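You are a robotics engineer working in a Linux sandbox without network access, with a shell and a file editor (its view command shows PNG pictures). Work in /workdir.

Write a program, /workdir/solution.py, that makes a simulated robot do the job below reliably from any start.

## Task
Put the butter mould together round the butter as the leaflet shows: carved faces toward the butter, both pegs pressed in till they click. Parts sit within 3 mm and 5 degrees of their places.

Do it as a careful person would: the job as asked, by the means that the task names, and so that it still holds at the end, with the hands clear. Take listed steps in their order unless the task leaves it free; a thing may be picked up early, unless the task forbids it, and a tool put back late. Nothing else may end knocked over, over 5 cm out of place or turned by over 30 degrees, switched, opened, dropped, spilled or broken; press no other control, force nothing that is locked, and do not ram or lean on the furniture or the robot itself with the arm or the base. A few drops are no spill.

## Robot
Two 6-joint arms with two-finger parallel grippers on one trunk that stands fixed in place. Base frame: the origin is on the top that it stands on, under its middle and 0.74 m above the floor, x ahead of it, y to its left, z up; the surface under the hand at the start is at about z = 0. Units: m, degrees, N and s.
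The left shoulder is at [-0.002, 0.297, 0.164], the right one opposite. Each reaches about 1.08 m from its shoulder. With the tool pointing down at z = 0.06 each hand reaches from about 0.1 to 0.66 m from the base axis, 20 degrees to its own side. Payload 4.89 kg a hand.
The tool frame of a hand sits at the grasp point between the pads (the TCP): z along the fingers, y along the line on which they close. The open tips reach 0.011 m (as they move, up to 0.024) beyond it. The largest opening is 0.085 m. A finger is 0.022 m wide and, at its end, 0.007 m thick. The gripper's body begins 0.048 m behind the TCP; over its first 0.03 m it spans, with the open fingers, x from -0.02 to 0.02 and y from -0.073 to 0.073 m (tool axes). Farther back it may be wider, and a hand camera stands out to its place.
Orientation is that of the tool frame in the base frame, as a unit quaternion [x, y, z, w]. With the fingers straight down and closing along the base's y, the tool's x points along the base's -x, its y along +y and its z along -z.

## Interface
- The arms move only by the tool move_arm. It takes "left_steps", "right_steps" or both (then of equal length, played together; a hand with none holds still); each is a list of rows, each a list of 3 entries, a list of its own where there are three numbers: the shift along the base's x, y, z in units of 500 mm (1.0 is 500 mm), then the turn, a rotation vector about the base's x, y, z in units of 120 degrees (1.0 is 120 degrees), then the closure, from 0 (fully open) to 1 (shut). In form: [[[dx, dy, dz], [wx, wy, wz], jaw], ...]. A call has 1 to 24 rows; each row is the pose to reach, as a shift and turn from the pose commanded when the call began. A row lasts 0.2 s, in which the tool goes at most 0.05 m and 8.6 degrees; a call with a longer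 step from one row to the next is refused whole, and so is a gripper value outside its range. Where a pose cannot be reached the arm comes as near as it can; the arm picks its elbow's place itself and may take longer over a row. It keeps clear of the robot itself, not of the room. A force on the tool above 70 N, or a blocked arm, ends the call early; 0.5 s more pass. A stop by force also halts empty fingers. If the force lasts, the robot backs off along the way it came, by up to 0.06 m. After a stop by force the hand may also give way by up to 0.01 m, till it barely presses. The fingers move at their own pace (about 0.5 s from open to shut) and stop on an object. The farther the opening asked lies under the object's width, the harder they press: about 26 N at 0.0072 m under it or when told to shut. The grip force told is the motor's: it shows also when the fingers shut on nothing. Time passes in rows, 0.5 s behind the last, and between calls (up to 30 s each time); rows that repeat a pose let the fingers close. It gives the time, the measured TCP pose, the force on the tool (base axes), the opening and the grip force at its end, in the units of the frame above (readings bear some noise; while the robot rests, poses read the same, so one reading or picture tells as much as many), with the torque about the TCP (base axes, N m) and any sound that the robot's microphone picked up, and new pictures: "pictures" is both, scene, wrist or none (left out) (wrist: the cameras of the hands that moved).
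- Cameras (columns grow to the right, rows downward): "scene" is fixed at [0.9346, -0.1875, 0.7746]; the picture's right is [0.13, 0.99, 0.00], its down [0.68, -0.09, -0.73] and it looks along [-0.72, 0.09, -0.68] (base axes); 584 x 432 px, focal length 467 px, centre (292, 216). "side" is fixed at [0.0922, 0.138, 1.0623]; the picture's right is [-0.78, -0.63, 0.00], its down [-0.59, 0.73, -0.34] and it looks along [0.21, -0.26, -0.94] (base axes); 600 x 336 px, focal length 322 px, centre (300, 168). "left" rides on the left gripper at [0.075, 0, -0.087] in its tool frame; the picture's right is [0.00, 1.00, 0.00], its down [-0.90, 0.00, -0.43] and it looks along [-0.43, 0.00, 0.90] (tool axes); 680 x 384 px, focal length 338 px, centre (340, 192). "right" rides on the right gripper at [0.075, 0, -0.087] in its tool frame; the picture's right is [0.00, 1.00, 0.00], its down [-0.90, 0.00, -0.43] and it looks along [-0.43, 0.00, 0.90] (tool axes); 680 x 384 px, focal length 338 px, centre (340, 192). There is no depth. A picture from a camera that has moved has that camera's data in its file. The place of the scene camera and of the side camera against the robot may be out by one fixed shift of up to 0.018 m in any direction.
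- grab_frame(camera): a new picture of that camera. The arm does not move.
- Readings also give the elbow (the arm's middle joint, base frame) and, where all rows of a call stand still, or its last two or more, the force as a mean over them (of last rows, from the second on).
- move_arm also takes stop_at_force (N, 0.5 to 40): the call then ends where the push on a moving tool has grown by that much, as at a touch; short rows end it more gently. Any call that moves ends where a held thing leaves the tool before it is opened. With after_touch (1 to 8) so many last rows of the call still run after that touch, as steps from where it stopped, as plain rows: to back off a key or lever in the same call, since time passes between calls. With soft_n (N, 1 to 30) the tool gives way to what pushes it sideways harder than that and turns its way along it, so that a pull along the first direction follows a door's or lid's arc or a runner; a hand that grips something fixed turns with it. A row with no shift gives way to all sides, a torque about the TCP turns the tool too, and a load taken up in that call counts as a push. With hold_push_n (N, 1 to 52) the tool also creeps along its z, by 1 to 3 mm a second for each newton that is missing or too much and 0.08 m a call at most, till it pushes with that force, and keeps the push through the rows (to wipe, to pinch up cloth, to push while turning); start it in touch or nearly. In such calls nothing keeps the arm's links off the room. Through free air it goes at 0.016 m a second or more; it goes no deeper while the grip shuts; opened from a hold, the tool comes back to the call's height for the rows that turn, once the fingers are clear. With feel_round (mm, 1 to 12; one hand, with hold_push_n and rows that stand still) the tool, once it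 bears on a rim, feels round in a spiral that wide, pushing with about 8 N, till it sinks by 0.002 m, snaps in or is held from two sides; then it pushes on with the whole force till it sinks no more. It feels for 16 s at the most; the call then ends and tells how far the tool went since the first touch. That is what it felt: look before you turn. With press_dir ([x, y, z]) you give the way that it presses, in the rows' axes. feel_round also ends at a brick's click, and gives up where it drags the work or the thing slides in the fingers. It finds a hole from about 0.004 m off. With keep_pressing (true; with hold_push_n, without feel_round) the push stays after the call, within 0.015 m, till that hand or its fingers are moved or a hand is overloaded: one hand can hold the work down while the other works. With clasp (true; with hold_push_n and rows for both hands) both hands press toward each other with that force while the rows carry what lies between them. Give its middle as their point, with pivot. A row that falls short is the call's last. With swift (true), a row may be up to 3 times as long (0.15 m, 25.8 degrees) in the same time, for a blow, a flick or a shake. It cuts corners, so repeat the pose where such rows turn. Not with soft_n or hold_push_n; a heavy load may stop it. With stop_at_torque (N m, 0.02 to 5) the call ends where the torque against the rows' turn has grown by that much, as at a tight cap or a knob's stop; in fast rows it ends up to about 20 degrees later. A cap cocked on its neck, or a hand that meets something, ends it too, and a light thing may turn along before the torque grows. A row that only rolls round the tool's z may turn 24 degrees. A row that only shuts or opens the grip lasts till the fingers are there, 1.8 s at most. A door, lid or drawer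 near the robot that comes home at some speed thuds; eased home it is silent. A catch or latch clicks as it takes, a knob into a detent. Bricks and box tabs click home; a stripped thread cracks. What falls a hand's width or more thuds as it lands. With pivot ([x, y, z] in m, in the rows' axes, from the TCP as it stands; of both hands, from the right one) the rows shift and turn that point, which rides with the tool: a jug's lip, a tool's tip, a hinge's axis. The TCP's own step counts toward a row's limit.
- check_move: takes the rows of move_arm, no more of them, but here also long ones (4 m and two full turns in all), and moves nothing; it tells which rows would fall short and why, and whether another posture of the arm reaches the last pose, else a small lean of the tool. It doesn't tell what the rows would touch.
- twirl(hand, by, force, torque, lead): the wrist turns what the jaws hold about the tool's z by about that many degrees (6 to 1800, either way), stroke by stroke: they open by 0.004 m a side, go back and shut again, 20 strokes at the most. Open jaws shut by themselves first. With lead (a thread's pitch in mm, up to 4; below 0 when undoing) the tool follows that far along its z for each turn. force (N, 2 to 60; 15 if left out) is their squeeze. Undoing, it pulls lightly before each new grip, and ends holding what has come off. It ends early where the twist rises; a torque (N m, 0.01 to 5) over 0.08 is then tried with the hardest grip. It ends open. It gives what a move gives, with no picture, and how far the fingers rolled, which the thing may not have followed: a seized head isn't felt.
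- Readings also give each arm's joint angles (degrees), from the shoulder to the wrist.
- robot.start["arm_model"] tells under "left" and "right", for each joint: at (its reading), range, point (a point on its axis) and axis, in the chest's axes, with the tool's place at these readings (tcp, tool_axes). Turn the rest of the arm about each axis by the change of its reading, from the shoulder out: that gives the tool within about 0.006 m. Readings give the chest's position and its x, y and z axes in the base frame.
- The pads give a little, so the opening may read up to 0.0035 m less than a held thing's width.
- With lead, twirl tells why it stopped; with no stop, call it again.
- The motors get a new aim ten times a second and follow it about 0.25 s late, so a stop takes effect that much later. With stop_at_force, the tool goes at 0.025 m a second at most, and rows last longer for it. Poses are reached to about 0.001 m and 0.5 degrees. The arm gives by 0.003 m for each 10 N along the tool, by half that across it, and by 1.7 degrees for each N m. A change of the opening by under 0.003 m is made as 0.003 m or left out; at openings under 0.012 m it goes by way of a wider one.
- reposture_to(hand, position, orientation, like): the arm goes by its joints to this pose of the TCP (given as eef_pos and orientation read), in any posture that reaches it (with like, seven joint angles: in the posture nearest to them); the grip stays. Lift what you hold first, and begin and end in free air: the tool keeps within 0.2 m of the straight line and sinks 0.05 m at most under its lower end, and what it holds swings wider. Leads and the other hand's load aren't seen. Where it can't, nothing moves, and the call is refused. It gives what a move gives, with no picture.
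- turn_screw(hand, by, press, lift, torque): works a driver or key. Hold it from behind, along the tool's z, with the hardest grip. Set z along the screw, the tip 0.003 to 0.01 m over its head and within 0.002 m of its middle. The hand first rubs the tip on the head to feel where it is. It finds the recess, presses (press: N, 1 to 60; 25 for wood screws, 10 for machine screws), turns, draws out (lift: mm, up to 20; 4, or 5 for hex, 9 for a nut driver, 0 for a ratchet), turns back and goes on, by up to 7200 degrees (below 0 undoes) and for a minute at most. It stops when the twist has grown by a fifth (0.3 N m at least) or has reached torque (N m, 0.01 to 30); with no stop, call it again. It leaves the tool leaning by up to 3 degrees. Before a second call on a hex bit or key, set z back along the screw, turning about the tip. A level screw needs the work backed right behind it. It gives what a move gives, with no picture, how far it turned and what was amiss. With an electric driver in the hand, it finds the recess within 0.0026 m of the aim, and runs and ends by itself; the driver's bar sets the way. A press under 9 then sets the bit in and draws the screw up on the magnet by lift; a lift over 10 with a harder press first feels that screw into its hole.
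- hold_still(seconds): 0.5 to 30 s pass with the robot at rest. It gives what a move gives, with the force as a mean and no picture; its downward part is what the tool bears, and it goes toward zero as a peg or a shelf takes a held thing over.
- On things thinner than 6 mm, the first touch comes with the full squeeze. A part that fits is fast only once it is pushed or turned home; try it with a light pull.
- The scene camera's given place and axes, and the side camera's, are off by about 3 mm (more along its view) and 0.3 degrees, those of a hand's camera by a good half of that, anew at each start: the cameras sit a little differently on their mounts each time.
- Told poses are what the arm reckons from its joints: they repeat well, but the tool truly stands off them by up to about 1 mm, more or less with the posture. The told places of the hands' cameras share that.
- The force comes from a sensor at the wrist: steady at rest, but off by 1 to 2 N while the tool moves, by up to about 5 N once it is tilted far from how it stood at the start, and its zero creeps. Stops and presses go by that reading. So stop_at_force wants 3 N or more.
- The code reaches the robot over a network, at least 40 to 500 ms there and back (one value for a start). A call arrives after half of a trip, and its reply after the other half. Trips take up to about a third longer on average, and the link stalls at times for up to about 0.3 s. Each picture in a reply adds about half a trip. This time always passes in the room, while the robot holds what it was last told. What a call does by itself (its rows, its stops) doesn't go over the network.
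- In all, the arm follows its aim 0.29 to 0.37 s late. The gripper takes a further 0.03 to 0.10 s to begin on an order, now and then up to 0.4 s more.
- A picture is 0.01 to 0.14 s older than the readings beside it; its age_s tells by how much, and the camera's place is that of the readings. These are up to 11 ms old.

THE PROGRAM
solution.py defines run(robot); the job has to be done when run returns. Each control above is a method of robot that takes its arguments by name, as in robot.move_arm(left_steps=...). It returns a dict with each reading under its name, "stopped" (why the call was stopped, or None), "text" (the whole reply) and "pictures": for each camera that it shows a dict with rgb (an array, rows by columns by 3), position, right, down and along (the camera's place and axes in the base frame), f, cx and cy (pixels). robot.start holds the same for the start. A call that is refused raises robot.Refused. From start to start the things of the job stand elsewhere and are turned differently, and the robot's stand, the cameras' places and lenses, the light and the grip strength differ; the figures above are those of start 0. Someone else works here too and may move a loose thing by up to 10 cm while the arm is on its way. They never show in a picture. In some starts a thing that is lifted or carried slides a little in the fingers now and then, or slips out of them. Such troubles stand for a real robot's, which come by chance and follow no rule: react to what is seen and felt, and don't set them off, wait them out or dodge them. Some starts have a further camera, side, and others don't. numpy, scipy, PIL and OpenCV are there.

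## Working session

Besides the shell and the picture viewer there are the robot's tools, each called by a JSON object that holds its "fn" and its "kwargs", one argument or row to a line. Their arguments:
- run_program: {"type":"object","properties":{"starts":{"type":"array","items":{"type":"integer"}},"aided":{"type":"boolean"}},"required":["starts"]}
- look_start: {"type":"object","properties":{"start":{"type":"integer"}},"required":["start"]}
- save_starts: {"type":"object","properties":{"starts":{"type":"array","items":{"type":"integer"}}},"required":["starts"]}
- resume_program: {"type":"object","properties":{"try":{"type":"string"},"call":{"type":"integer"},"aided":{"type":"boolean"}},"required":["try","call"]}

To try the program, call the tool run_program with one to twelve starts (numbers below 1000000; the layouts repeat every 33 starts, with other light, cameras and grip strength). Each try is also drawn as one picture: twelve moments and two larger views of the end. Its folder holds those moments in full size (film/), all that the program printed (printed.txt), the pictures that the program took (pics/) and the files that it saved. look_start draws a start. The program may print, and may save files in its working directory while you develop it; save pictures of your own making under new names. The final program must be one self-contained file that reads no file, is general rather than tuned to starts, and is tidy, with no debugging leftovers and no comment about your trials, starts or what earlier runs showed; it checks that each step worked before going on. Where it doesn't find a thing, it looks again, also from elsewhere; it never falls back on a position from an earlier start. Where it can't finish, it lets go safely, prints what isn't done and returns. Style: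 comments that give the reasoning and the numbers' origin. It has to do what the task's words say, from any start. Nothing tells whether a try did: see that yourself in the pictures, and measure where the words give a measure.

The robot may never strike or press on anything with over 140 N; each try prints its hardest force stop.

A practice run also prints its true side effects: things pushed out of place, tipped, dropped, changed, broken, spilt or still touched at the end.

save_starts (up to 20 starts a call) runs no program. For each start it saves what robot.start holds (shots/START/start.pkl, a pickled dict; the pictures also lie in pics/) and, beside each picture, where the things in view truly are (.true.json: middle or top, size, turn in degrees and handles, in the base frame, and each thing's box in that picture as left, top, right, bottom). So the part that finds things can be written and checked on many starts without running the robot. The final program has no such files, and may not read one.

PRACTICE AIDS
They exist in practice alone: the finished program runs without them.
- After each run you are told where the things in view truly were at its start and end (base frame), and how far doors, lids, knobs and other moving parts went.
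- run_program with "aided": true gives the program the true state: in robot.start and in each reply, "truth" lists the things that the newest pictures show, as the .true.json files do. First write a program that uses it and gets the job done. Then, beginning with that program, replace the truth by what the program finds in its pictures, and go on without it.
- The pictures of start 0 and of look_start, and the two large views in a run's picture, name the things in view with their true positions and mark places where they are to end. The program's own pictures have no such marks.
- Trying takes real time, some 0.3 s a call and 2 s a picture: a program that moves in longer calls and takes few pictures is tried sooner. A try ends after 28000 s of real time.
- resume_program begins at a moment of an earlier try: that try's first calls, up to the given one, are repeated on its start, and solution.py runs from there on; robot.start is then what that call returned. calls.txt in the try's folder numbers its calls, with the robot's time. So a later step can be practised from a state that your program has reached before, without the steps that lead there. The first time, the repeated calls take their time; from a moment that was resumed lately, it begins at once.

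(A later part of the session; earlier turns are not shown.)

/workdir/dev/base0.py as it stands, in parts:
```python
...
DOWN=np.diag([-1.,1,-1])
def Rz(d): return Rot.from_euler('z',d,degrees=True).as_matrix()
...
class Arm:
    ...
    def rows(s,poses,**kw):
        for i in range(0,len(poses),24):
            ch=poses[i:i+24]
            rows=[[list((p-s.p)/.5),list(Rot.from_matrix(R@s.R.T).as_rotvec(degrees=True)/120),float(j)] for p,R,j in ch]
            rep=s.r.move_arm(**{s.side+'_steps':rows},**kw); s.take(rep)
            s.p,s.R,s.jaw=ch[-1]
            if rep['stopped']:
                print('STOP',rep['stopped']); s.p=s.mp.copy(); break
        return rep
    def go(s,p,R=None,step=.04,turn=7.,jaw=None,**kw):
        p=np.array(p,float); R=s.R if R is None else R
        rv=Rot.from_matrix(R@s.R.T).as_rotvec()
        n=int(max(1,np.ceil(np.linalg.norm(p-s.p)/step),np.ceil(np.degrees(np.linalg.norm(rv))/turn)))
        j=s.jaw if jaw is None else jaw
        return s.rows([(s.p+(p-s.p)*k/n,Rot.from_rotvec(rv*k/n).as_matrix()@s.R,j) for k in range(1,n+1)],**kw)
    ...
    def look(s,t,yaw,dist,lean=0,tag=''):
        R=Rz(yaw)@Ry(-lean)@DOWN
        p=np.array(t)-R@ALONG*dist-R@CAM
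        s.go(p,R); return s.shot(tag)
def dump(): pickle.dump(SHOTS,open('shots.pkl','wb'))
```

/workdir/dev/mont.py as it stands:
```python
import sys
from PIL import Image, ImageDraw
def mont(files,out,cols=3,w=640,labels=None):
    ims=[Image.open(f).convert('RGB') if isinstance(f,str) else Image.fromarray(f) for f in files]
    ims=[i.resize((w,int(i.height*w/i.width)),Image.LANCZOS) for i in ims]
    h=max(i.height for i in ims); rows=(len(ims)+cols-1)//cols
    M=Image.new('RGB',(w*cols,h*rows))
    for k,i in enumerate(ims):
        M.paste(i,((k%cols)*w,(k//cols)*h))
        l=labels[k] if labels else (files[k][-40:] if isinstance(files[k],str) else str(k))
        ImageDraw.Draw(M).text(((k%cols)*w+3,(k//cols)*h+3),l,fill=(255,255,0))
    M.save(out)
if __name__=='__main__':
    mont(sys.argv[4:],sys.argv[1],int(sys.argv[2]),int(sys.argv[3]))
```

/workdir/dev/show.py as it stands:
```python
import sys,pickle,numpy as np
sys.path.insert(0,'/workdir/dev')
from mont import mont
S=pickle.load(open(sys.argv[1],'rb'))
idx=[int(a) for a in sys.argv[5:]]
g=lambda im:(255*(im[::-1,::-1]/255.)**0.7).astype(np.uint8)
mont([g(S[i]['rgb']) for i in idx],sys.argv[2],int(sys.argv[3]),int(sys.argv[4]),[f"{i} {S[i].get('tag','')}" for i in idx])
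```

View /workdir/dev/a.png

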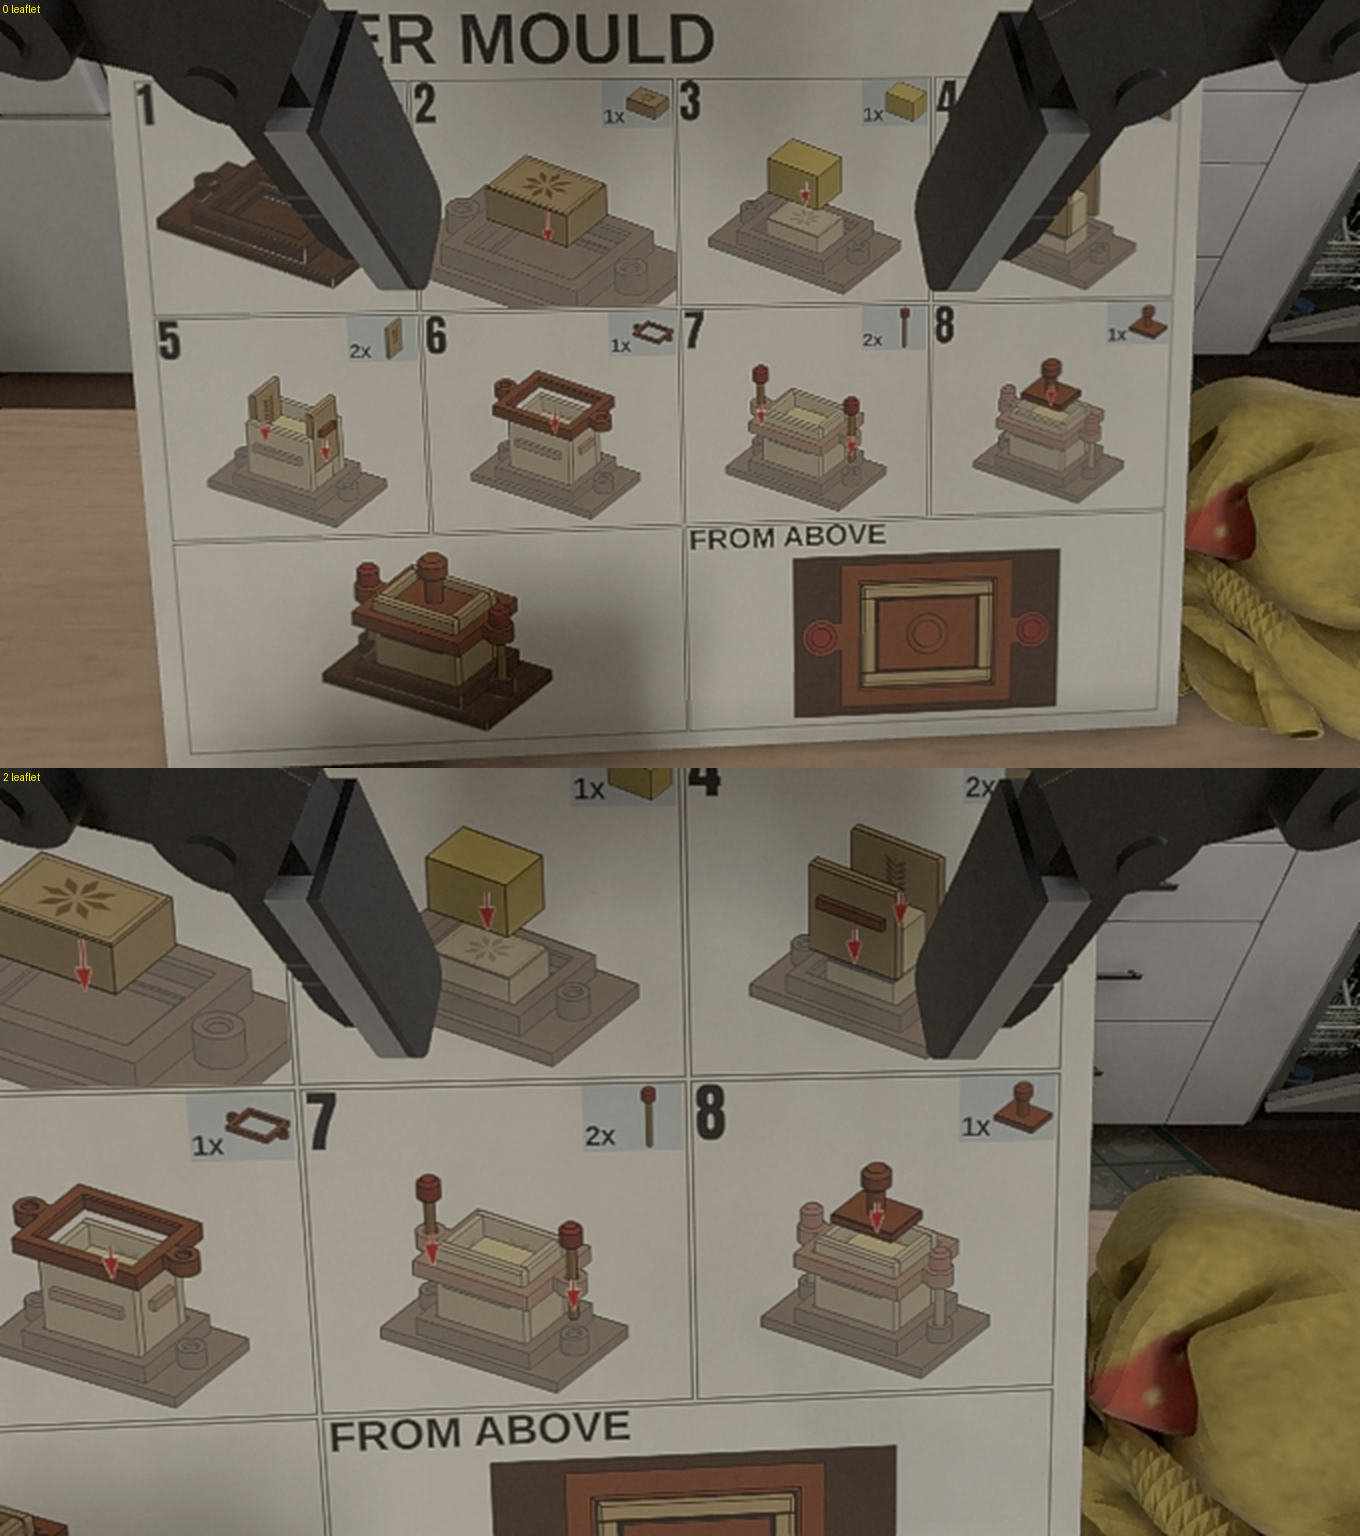

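View /workdir/dev/b.png

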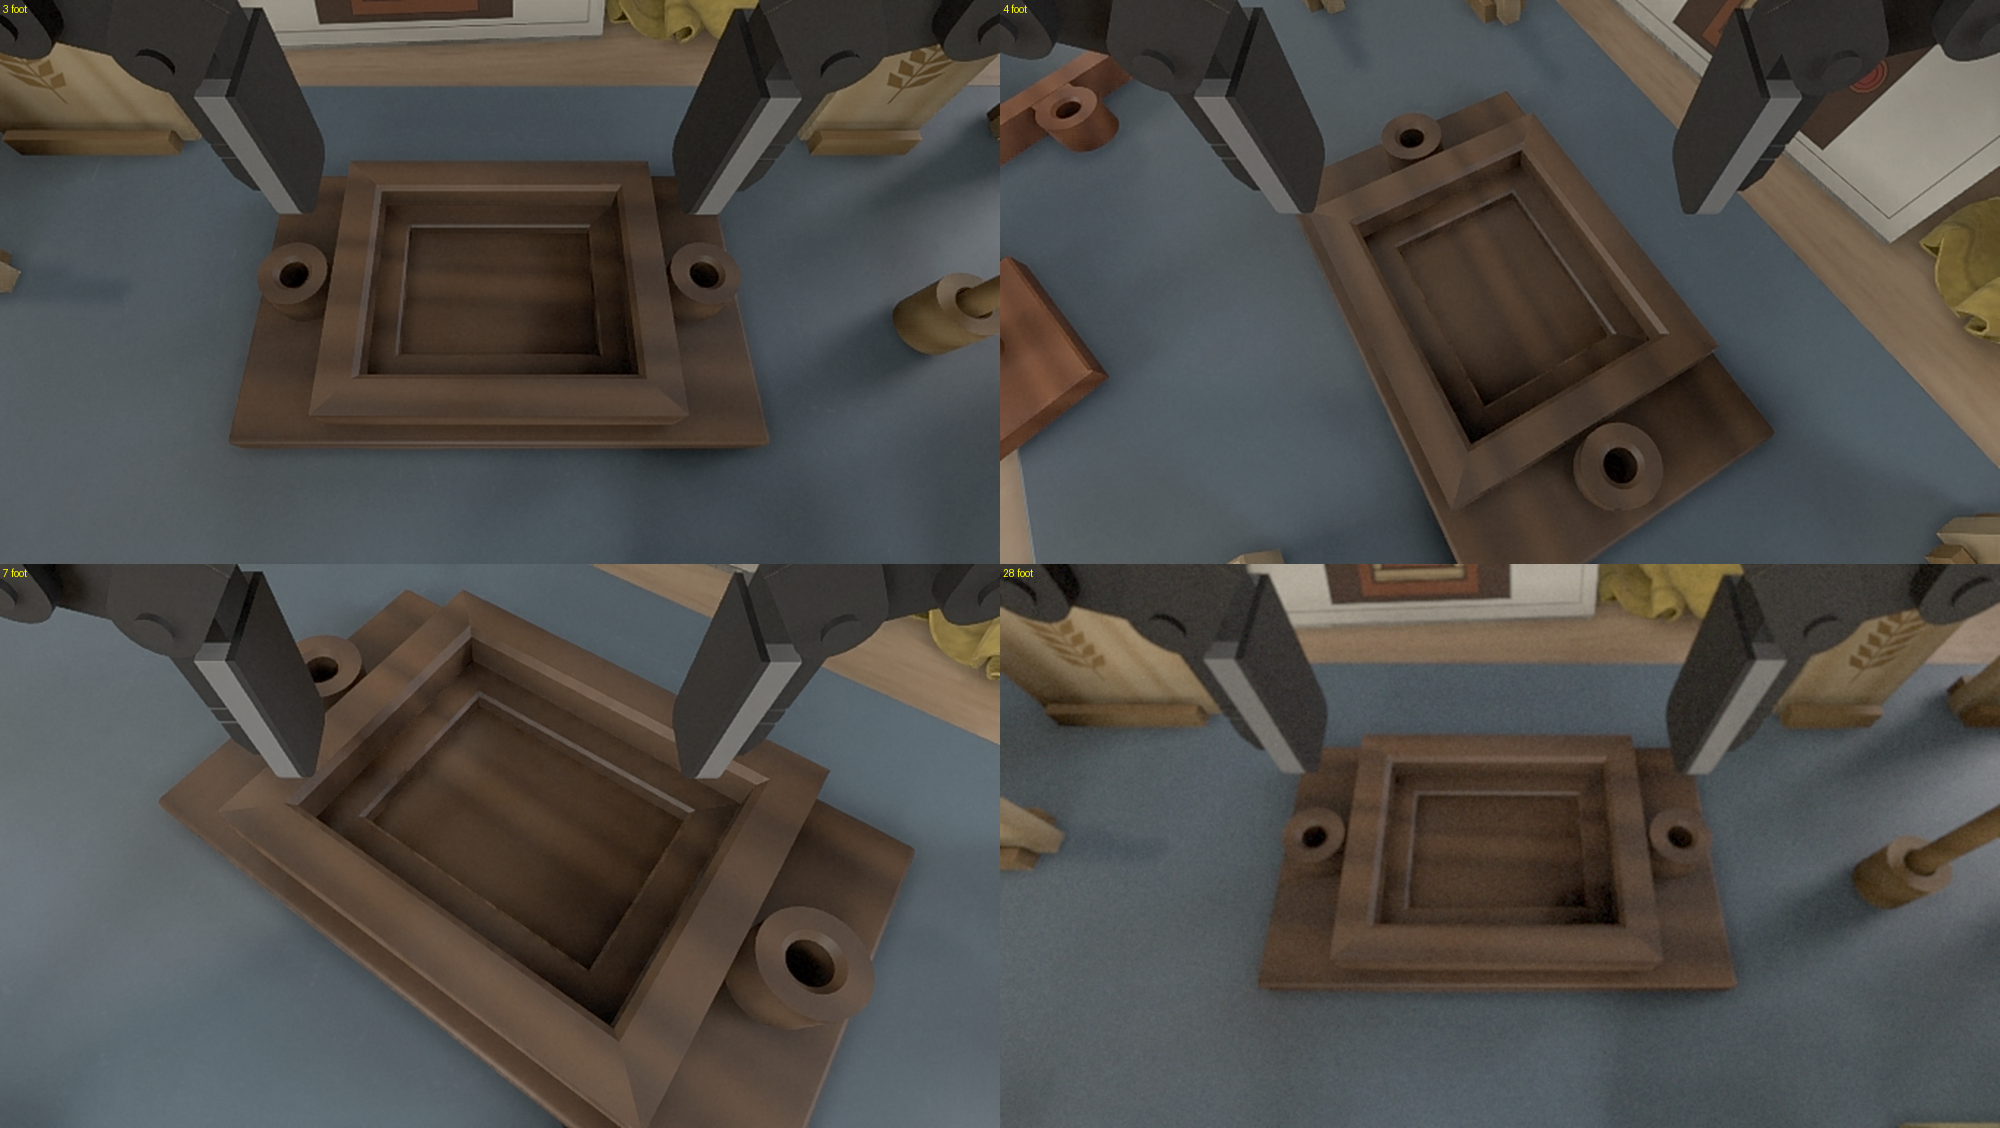

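```bash
cd /workdir; python3 - <<'E'
s=open('dev/base0.py').read()
s=s.replace("""            if rep['stopped']:
""","""            if not rep['stopped'] and (np.linalg.norm(s.p-s.mp)>.004 or Rot.from_matrix(s.mR@s.R.T).magnitude()>.03):
                print('SHORT',s.p,s.mp,[l for l in rep['text'].split('\\n') if not l.startswith(('left_','right_','chest'))],[k for k in rep]); s.p=s.mp.copy(); s.R=s.mR.copy(); break
            if rep['stopped']:
""")
open('dev/base0.py','w').write(s)
E
cat dev/base0.py > solution.py; cat >> solution.py <<'E'
def chk(A,p,R):
    rep=A.r.check_move(**{A.side+'_steps':[[list((np.array(p)-A.p)/.5),list(Rot.from_matrix(R@A.R.T).as_rotvec(degrees=True)/120),0]]})
    rep.pop('truth',0); print('CHECK',p,rep)
def run(robot):
    L=Arm(robot,'left'); R=Arm(robot,'right')
    R.go([.35,-.7,.3],DOWN)
    L.go([.45,0,.33],DOWN)
    L.go([.3,-.135,.25],DOWN)
    chk(L,[.2,-.36,.05],DOWN); chk(L,[.3,-.1,.2],DOWN); chk(L,[.3,-.1,.2],Rz(160)@DOWN)
    for a in (-70,-100,-130):
        R.go(np.array([.06,-.42,.33])+Rz(a)@[.38,0,0],Rz(a)@DOWN)
    print(R.rep['text'])
    for y in (0,90,-90): chk(L,[.2,-.36,.05],Rz(y)@DOWN); chk(L,[.15,-.31,.05],Rz(y)@DOWN)
    robot.grab_frame(camera='scene');robot.grab_frame(camera='side')
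    for y in (-120,-30,60): L.look([.21,-.215,.03],y,.19,0,'block')
    L.look([.21,-.215,.03],60,.25,0,'block')
    for y in (60,-30,-120): L.look([.216,-.319,.03],y,.22,0,'butter')
    L.go([.25,-.1,.25],Rz(-90)@DOWN)
    for y in (-90,0,90): L.look([.162,-.058,.03],y,.2,0,'plunger')
    L.look([.162,-.058,.05],90,.17,30,'plunger')
    L.go([.25,0,.25],Rz(90)@DOWN)
    for y in (90,20,-70): L.look([.185,.127,.02],y,.16,0,'hoop')
    L.go([.3,.125,.25],DOWN)
    L.look([.363,.125,.06],0,.19,25,'wide')
    L.go([.3,.125,.25],DOWN)
    L.go([.363,.125,.25],Rz(-90)@DOWN)
    L.look([.363,.15,.06],-90,.2,30,'wide')
    L.go([.363,.1,.25],Rz(-90)@DOWN)
    L.look([.363,.125,.06],-170,.19,15,'wide')
    L.go([.363,.1,.3],Rz(-90)@DOWN)
    L.go([.35,-.2,.25],Rz(-90)@DOWN)
    L.look([.448,-.315,.06],-90,.19,35,'narrow')
    L.go([.35,-.2,.25],Rz(-90)@DOWN)
    L.look([.34,-.315,.07],-90,.19,40,'peg')
    L.go([.35,-.2,.25],Rz(-90)@DOWN)
    L.go([.43,-.25,.25],Rz(-150)@DOWN)
    L.look([.448,-.315,.07],-160,.19,10,'narrow')
    dump()
E
```

```text
(no output)
```

{"fn": "run_program", "kwargs": {
  "starts": [15],
  "aided": true
}}

```text
start 15: the program ran to its end; ended at 88 s after 68 calls; force stops 0; side effects: none; picture: runs/004_start15/film.png
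truly, at the start (base frame, m): carved rosette block middle [0.21, -0.215, 0.027], turned -90.0 degrees; cold butter pat middle [0.216, -0.319, 0.035], turned -90.0 degrees; wide mould side middle [0.448, 0.065, 0.057], turned -90.0 degrees; wide mould side middle [0.363, 0.125, 0.057], turned -90.0 degrees; narrow mould side middle [0.448, -0.315, 0.057], turned -90.0 degrees; narrow mould side middle [0.448, -0.415, 0.057], turned -90.0 degrees; mould hoop middle [0.185, 0.127, 0.02], turned 112.0 degrees; butter plunger middle [0.162, -0.058, 0.044], turned -73.0 degrees; locking peg middle [0.34, -0.315, 0.064], turned -90.0 degrees; locking peg middle [0.34, -0.415, 0.064], turned -90.0 degrees; butter mould leaflet middle [0.613, 0.018, 0.133], turned -87.0 degrees; folded green t-shirt middle [0.595, -0.62, 0.031], turned 91.0 degrees; folded blue t-shirt middle [0.585, -0.624, 0.01], turned 89.0 degrees; yellow t-shirt middle [0.608, -0.295, 0.032], its own corners (two of the hem, then the upper outer ends) [[0.547, -0.298, 0.002], [0.601, -0.293, 0.001], [0.642, -0.396, 0.001], [0.558, -0.217, 0.001]], the middle of its top edge [0.691, -0.304, 0.003], 19% lying open; butter mould foot middle [0.35, -0.135, 0.027], turned -90.0 degrees; blue dairy board middle [0.32, -0.135, 0.018], turned -90.0 degrees
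truly, at the end (base frame, m): carved rosette block middle [0.21, -0.215, 0.027], turned -90.0 degrees; cold butter pat middle [0.216, -0.319, 0.035], turned -90.0 degrees; wide mould side middle [0.448, 0.065, 0.057], turned -90.0 degrees; wide mould side middle [0.363, 0.125, 0.057], turned -90.0 degrees; narrow mould side middle [0.448, -0.315, 0.057], turned -90.0 degrees; narrow mould side middle [0.448, -0.415, 0.057], turned -90.0 degrees; mould hoop middle [0.185, 0.127, 0.02], turned 112.0 degrees; butter plunger middle [0.162, -0.058, 0.044], turned -73.0 degrees; locking peg middle [0.34, -0.315, 0.064], turned -90.0 degrees; locking peg middle [0.34, -0.415, 0.064], turned -90.0 degrees; yellow t-shirt middle [0.608, -0.295, 0.032], its own corners (two of the hem, then the upper outer ends) [[0.547, -0.298, 0.002], [0.601, -0.293, 0.001], [0.642, -0.396, 0.001], [0.558, -0.217, 0.001]], the middle of its top edge [0.691, -0.304, 0.003], 19% lying open; butter mould foot middle [0.35, -0.135, 0.027], turned -90.0 degrees; blue dairy board middle [0.32, -0.135, 0.018], turned -90.0 degrees; folded green t-shirt middle [0.595, -0.62, 0.031], turned 91.0 degrees; butter mould leaflet middle [0.613, 0.018, 0.133], turned -87.0 degrees; folded blue t-shirt middle [0.585, -0.624, 0.01], turned 89.0 degrees
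degrees about the base axes)', 'pictures': {}}
CHECK [0.2, -0.36, 0.05] {'stopped': None, 'text': 'every row is in reach', 'every row is in reach': '', 'pictures': {}}
CHECK [0.15, -0.31, 0.05] {'stopped': None, 'text': 'every row is in reach', 'every row is in reach': '', 'pictures': {}}
0 block [ 0.4 -0.5  0.6] [-0.02  0.26 -0.25] [64.2, 26.5, 0.0, 92.1, 118.5, 89.7, -56.0] [0.1 0.  0.2] 16.8
1 block [0.4 0.3 0.5] [-0.08  0.14 -0.13] [65.1, 26.5, 0.0, 92.1, 118.6, 89.9, 35.0] [0.  0.4 0.3] 20.2
2 block [-0.1  0.4  0.1] [-0.06  0.1   0.  ] [65.3, 27.6, 0.0, 90.3, 117.9, 89.9, 125.3] [0.1 0.1 0.5] 23.6
3 block [ 0.6 -0.2  0.2] [ 0.   0.  -0.1] [67.2, 27.2, 0.0, 82.3, 109.5, 90.0, 127.0] [-0.1  0.   0.3] 24.8
4 butter [-0.6  0.3 -0.1] [ 0.2   0.11 -0.16] [69.1, 41.2, 0.0, 63.6, 104.6, 90.0, 128.9] [-0.3  0.5  0.3] 26.2
5 butter [-0.1  0.4  0.7] [-0.19  0.17 -0.02] [68.7, 37.0, 0.0, 70.7, 107.8, 89.8, 38.8] [ 0.3 -0.3  0.5] 29.6
6 butter [0.2 0.3 0.3] [-0.11  0.2  -0.1 ] [66.5, 36.9, 0.0, 71.0, 107.9, 89.8, -53.6] [ 0.4 -0.4  0.4] 33.0
7 plunger [-0.1  0.4  0.4] [-0.08 -0.24  0.16] [61.5, 4.7, 0.0, 119.8, 124.7, 90.2, -28.4] [ 0.2 -0.1  1. ] 36.7
8 plunger [-0.2 -0.3 -0.3] [ 0.11 -0.23 -0.23] [63.4, 6.0, 0.0, 118.3, 124.3, 90.2, 63.2] [-0.1  0.4  0.5] 40.1
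9 plunger [ 0.1 -0.2  0.5] [ 0.24 -0.08 -0.16] [62.7, 7.7, 0.0, 116.3, 123.9, 90.2, 152.6] [-0.5  0.   0.7] 43.6
10 plunger [-0.4  0.3  0.5] [-0.18 -0.09 -0.28] [68.7, 26.1, 0.0, 91.2, 89.3, 100.5, 161.2] [-0.9  0.3 -0.1] 45.4
11 hoop [ 0.3 -0.   0.5] [-0.   -0.16 -0.16] [41.1, -16.0, 0.0, 146.1, 130.3, 90.0, 131.0] [-0.3  0.   0.7] 49.0
12 hoop [0.4 0.3 0.2] [-0.23 -0.04 -0.19] [40.8, -14.8, 0.0, 145.5, 130.8, 90.0, 60.6] [-0.6  0.1  0.4] 52.0
13 hoop [ 0.4 -0.2  0.2] [-0.09  0.07 -0.21] [42.4, -13.6, 0.0, 144.7, 131.1, 89.9, -27.7] [0.  0.3 0.7] 55.5
14 wide [-0.   0.   0.7] [ 0.11 -0.07  0.02] [38.2, -10.5, 0.0, 142.6, 152.2, 105.2, 35.5] [ 0.4 -0.1  0.6] 59.9
15 wide [0.8 0.3 0.2] [ 0.   -0.11  0.2 ] [-8.1, -19.7, 0.0, 142.3, 118.2, 60.3, -99.1] [ 0.8 -0.6  0.7] 66.6
16 wide [-0.2  0.5  0.5] [ 0.16 -0.11 -0.07] [19.3, 3.1, 0.0, 116.1, 106.1, 82.8, -151.5] [-0.1  0.1  0.7] 71.5
17 narrow [-0.2 -0.   0.4] [ 0.28 -0.15  0.05] [42.9, 35.2, 0.0, 90.5, 151.1, 65.4, -41.5] [ 0.7 -0.5  1.1] 78.7
18 peg [0.1 0.2 0.3] [-0.13  0.13  0.12] [48.5, 29.3, 0.0, 104.6, 166.3, 64.7, -33.9] [ 1.  -0.5  1. ] 82.5
19 narrow [ 0.3  0.2 -0.1] [0.13 0.04 0.1 ] [48.7, 53.2, 0.0, 39.9, 89.5, 80.8, -111.5] [ 0.1 -0.1  0.2] 88.2
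```

```bash
cd /workdir; grep -E "CHECK|SHORT|right_joint" runs/004_start15/printed.txt | cut -c1-420; P=runs/004_start15/shots.pkl; python3 dev/show.py $P dev/a.png 2 900 1 5 8 10 11 13;  python3 dev/show.py $P dev/b.png 2 900 14 15 16 17 18 19
```

```text
CHECK [0.2, -0.36, 0.05] {'stopped': None, 'text': 'left hand would fall short: row 1 (row 1: the arm would meet the other arm; short by 0.195 m and 0.0 degrees; no clear posture reaches the last pose from here)', 'left hand would fall short': 'row 1 (row 1: the arm would meet the other arm; short by 0.195 m and 0.0 degrees; no clear posture reaches the last pose from here)', 'pictures': {}}
CHECK [0.3, -0.1, 0.2] {'stopped': None, 'text': 'every row is in reach', 'every row is in reach': '', 'pictures': {}}
CHECK [0.3, -0.1, 0.2] {'stopped': None, 'text': 'left hand would fall short: row 1 (row 1: joint 6 at its end (1 is at the shoulder); short by 0.013 m and 37.0 degrees; another posture of the arm reaches the last pose)', 'left hand would fall short': 'row 1 (row 1: joint 6 at its end (1 is at the shoulder); short by 0.013 m and 37.0 degrees; another posture of the arm reaches the last pose)', 'pictures': {}}
right_joint angles: [-150.7, -18.8, 0.0, 108.0, 89.3, 90.0, -21.0]
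CHECK [0.2, -0.36, 0.05] {'stopped': None, 'text': 'left hand would fall short: row 1 (row 1: the arm would meet the other arm; short by 0.018 m and 0.0 degrees; no clear posture reaches the last pose from here; it does with the tool turned by [-15.0, 0.0, 0.0] degrees about the base axes)', 'left hand would fall short': 'row 1 (row 1: the arm would meet the other arm; short by 0.018 m and 0.0 degrees; no clear postu
CHECK [0.15, -0.31, 0.05] {'stopped': None, 'text': 'every row is in reach', 'every row is in reach': '', 'pictures': {}}
CHECK [0.2, -0.36, 0.05] {'stopped': None, 'text': 'every row is in reach', 'every row is in reach': '', 'pictures': {}}
CHECK [0.15, -0.31, 0.05] {'stopped': None, 'text': 'left hand would fall short: row 1 (row 1: the arm would meet the other arm; short by 0.027 m and 8.0 degrees; no clear posture reaches the last pose from here; it does with the tool turned by [-15.0, 0.0, 0.0] degrees about the base axes)', 'left hand would fall short': 'row 1 (row 1: the arm would meet the other arm; short by 0.027 m and 8.0 degrees; no clear post
CHECK [0.2, -0.36, 0.05] {'stopped': None, 'text': 'every row is in reach', 'every row is in reach': '', 'pictures': {}}
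CHECK [0.15, -0.31, 0.05] {'stopped': None, 'text': 'every row is in reach', 'every row is in reach': '', 'pictures': {}}
```

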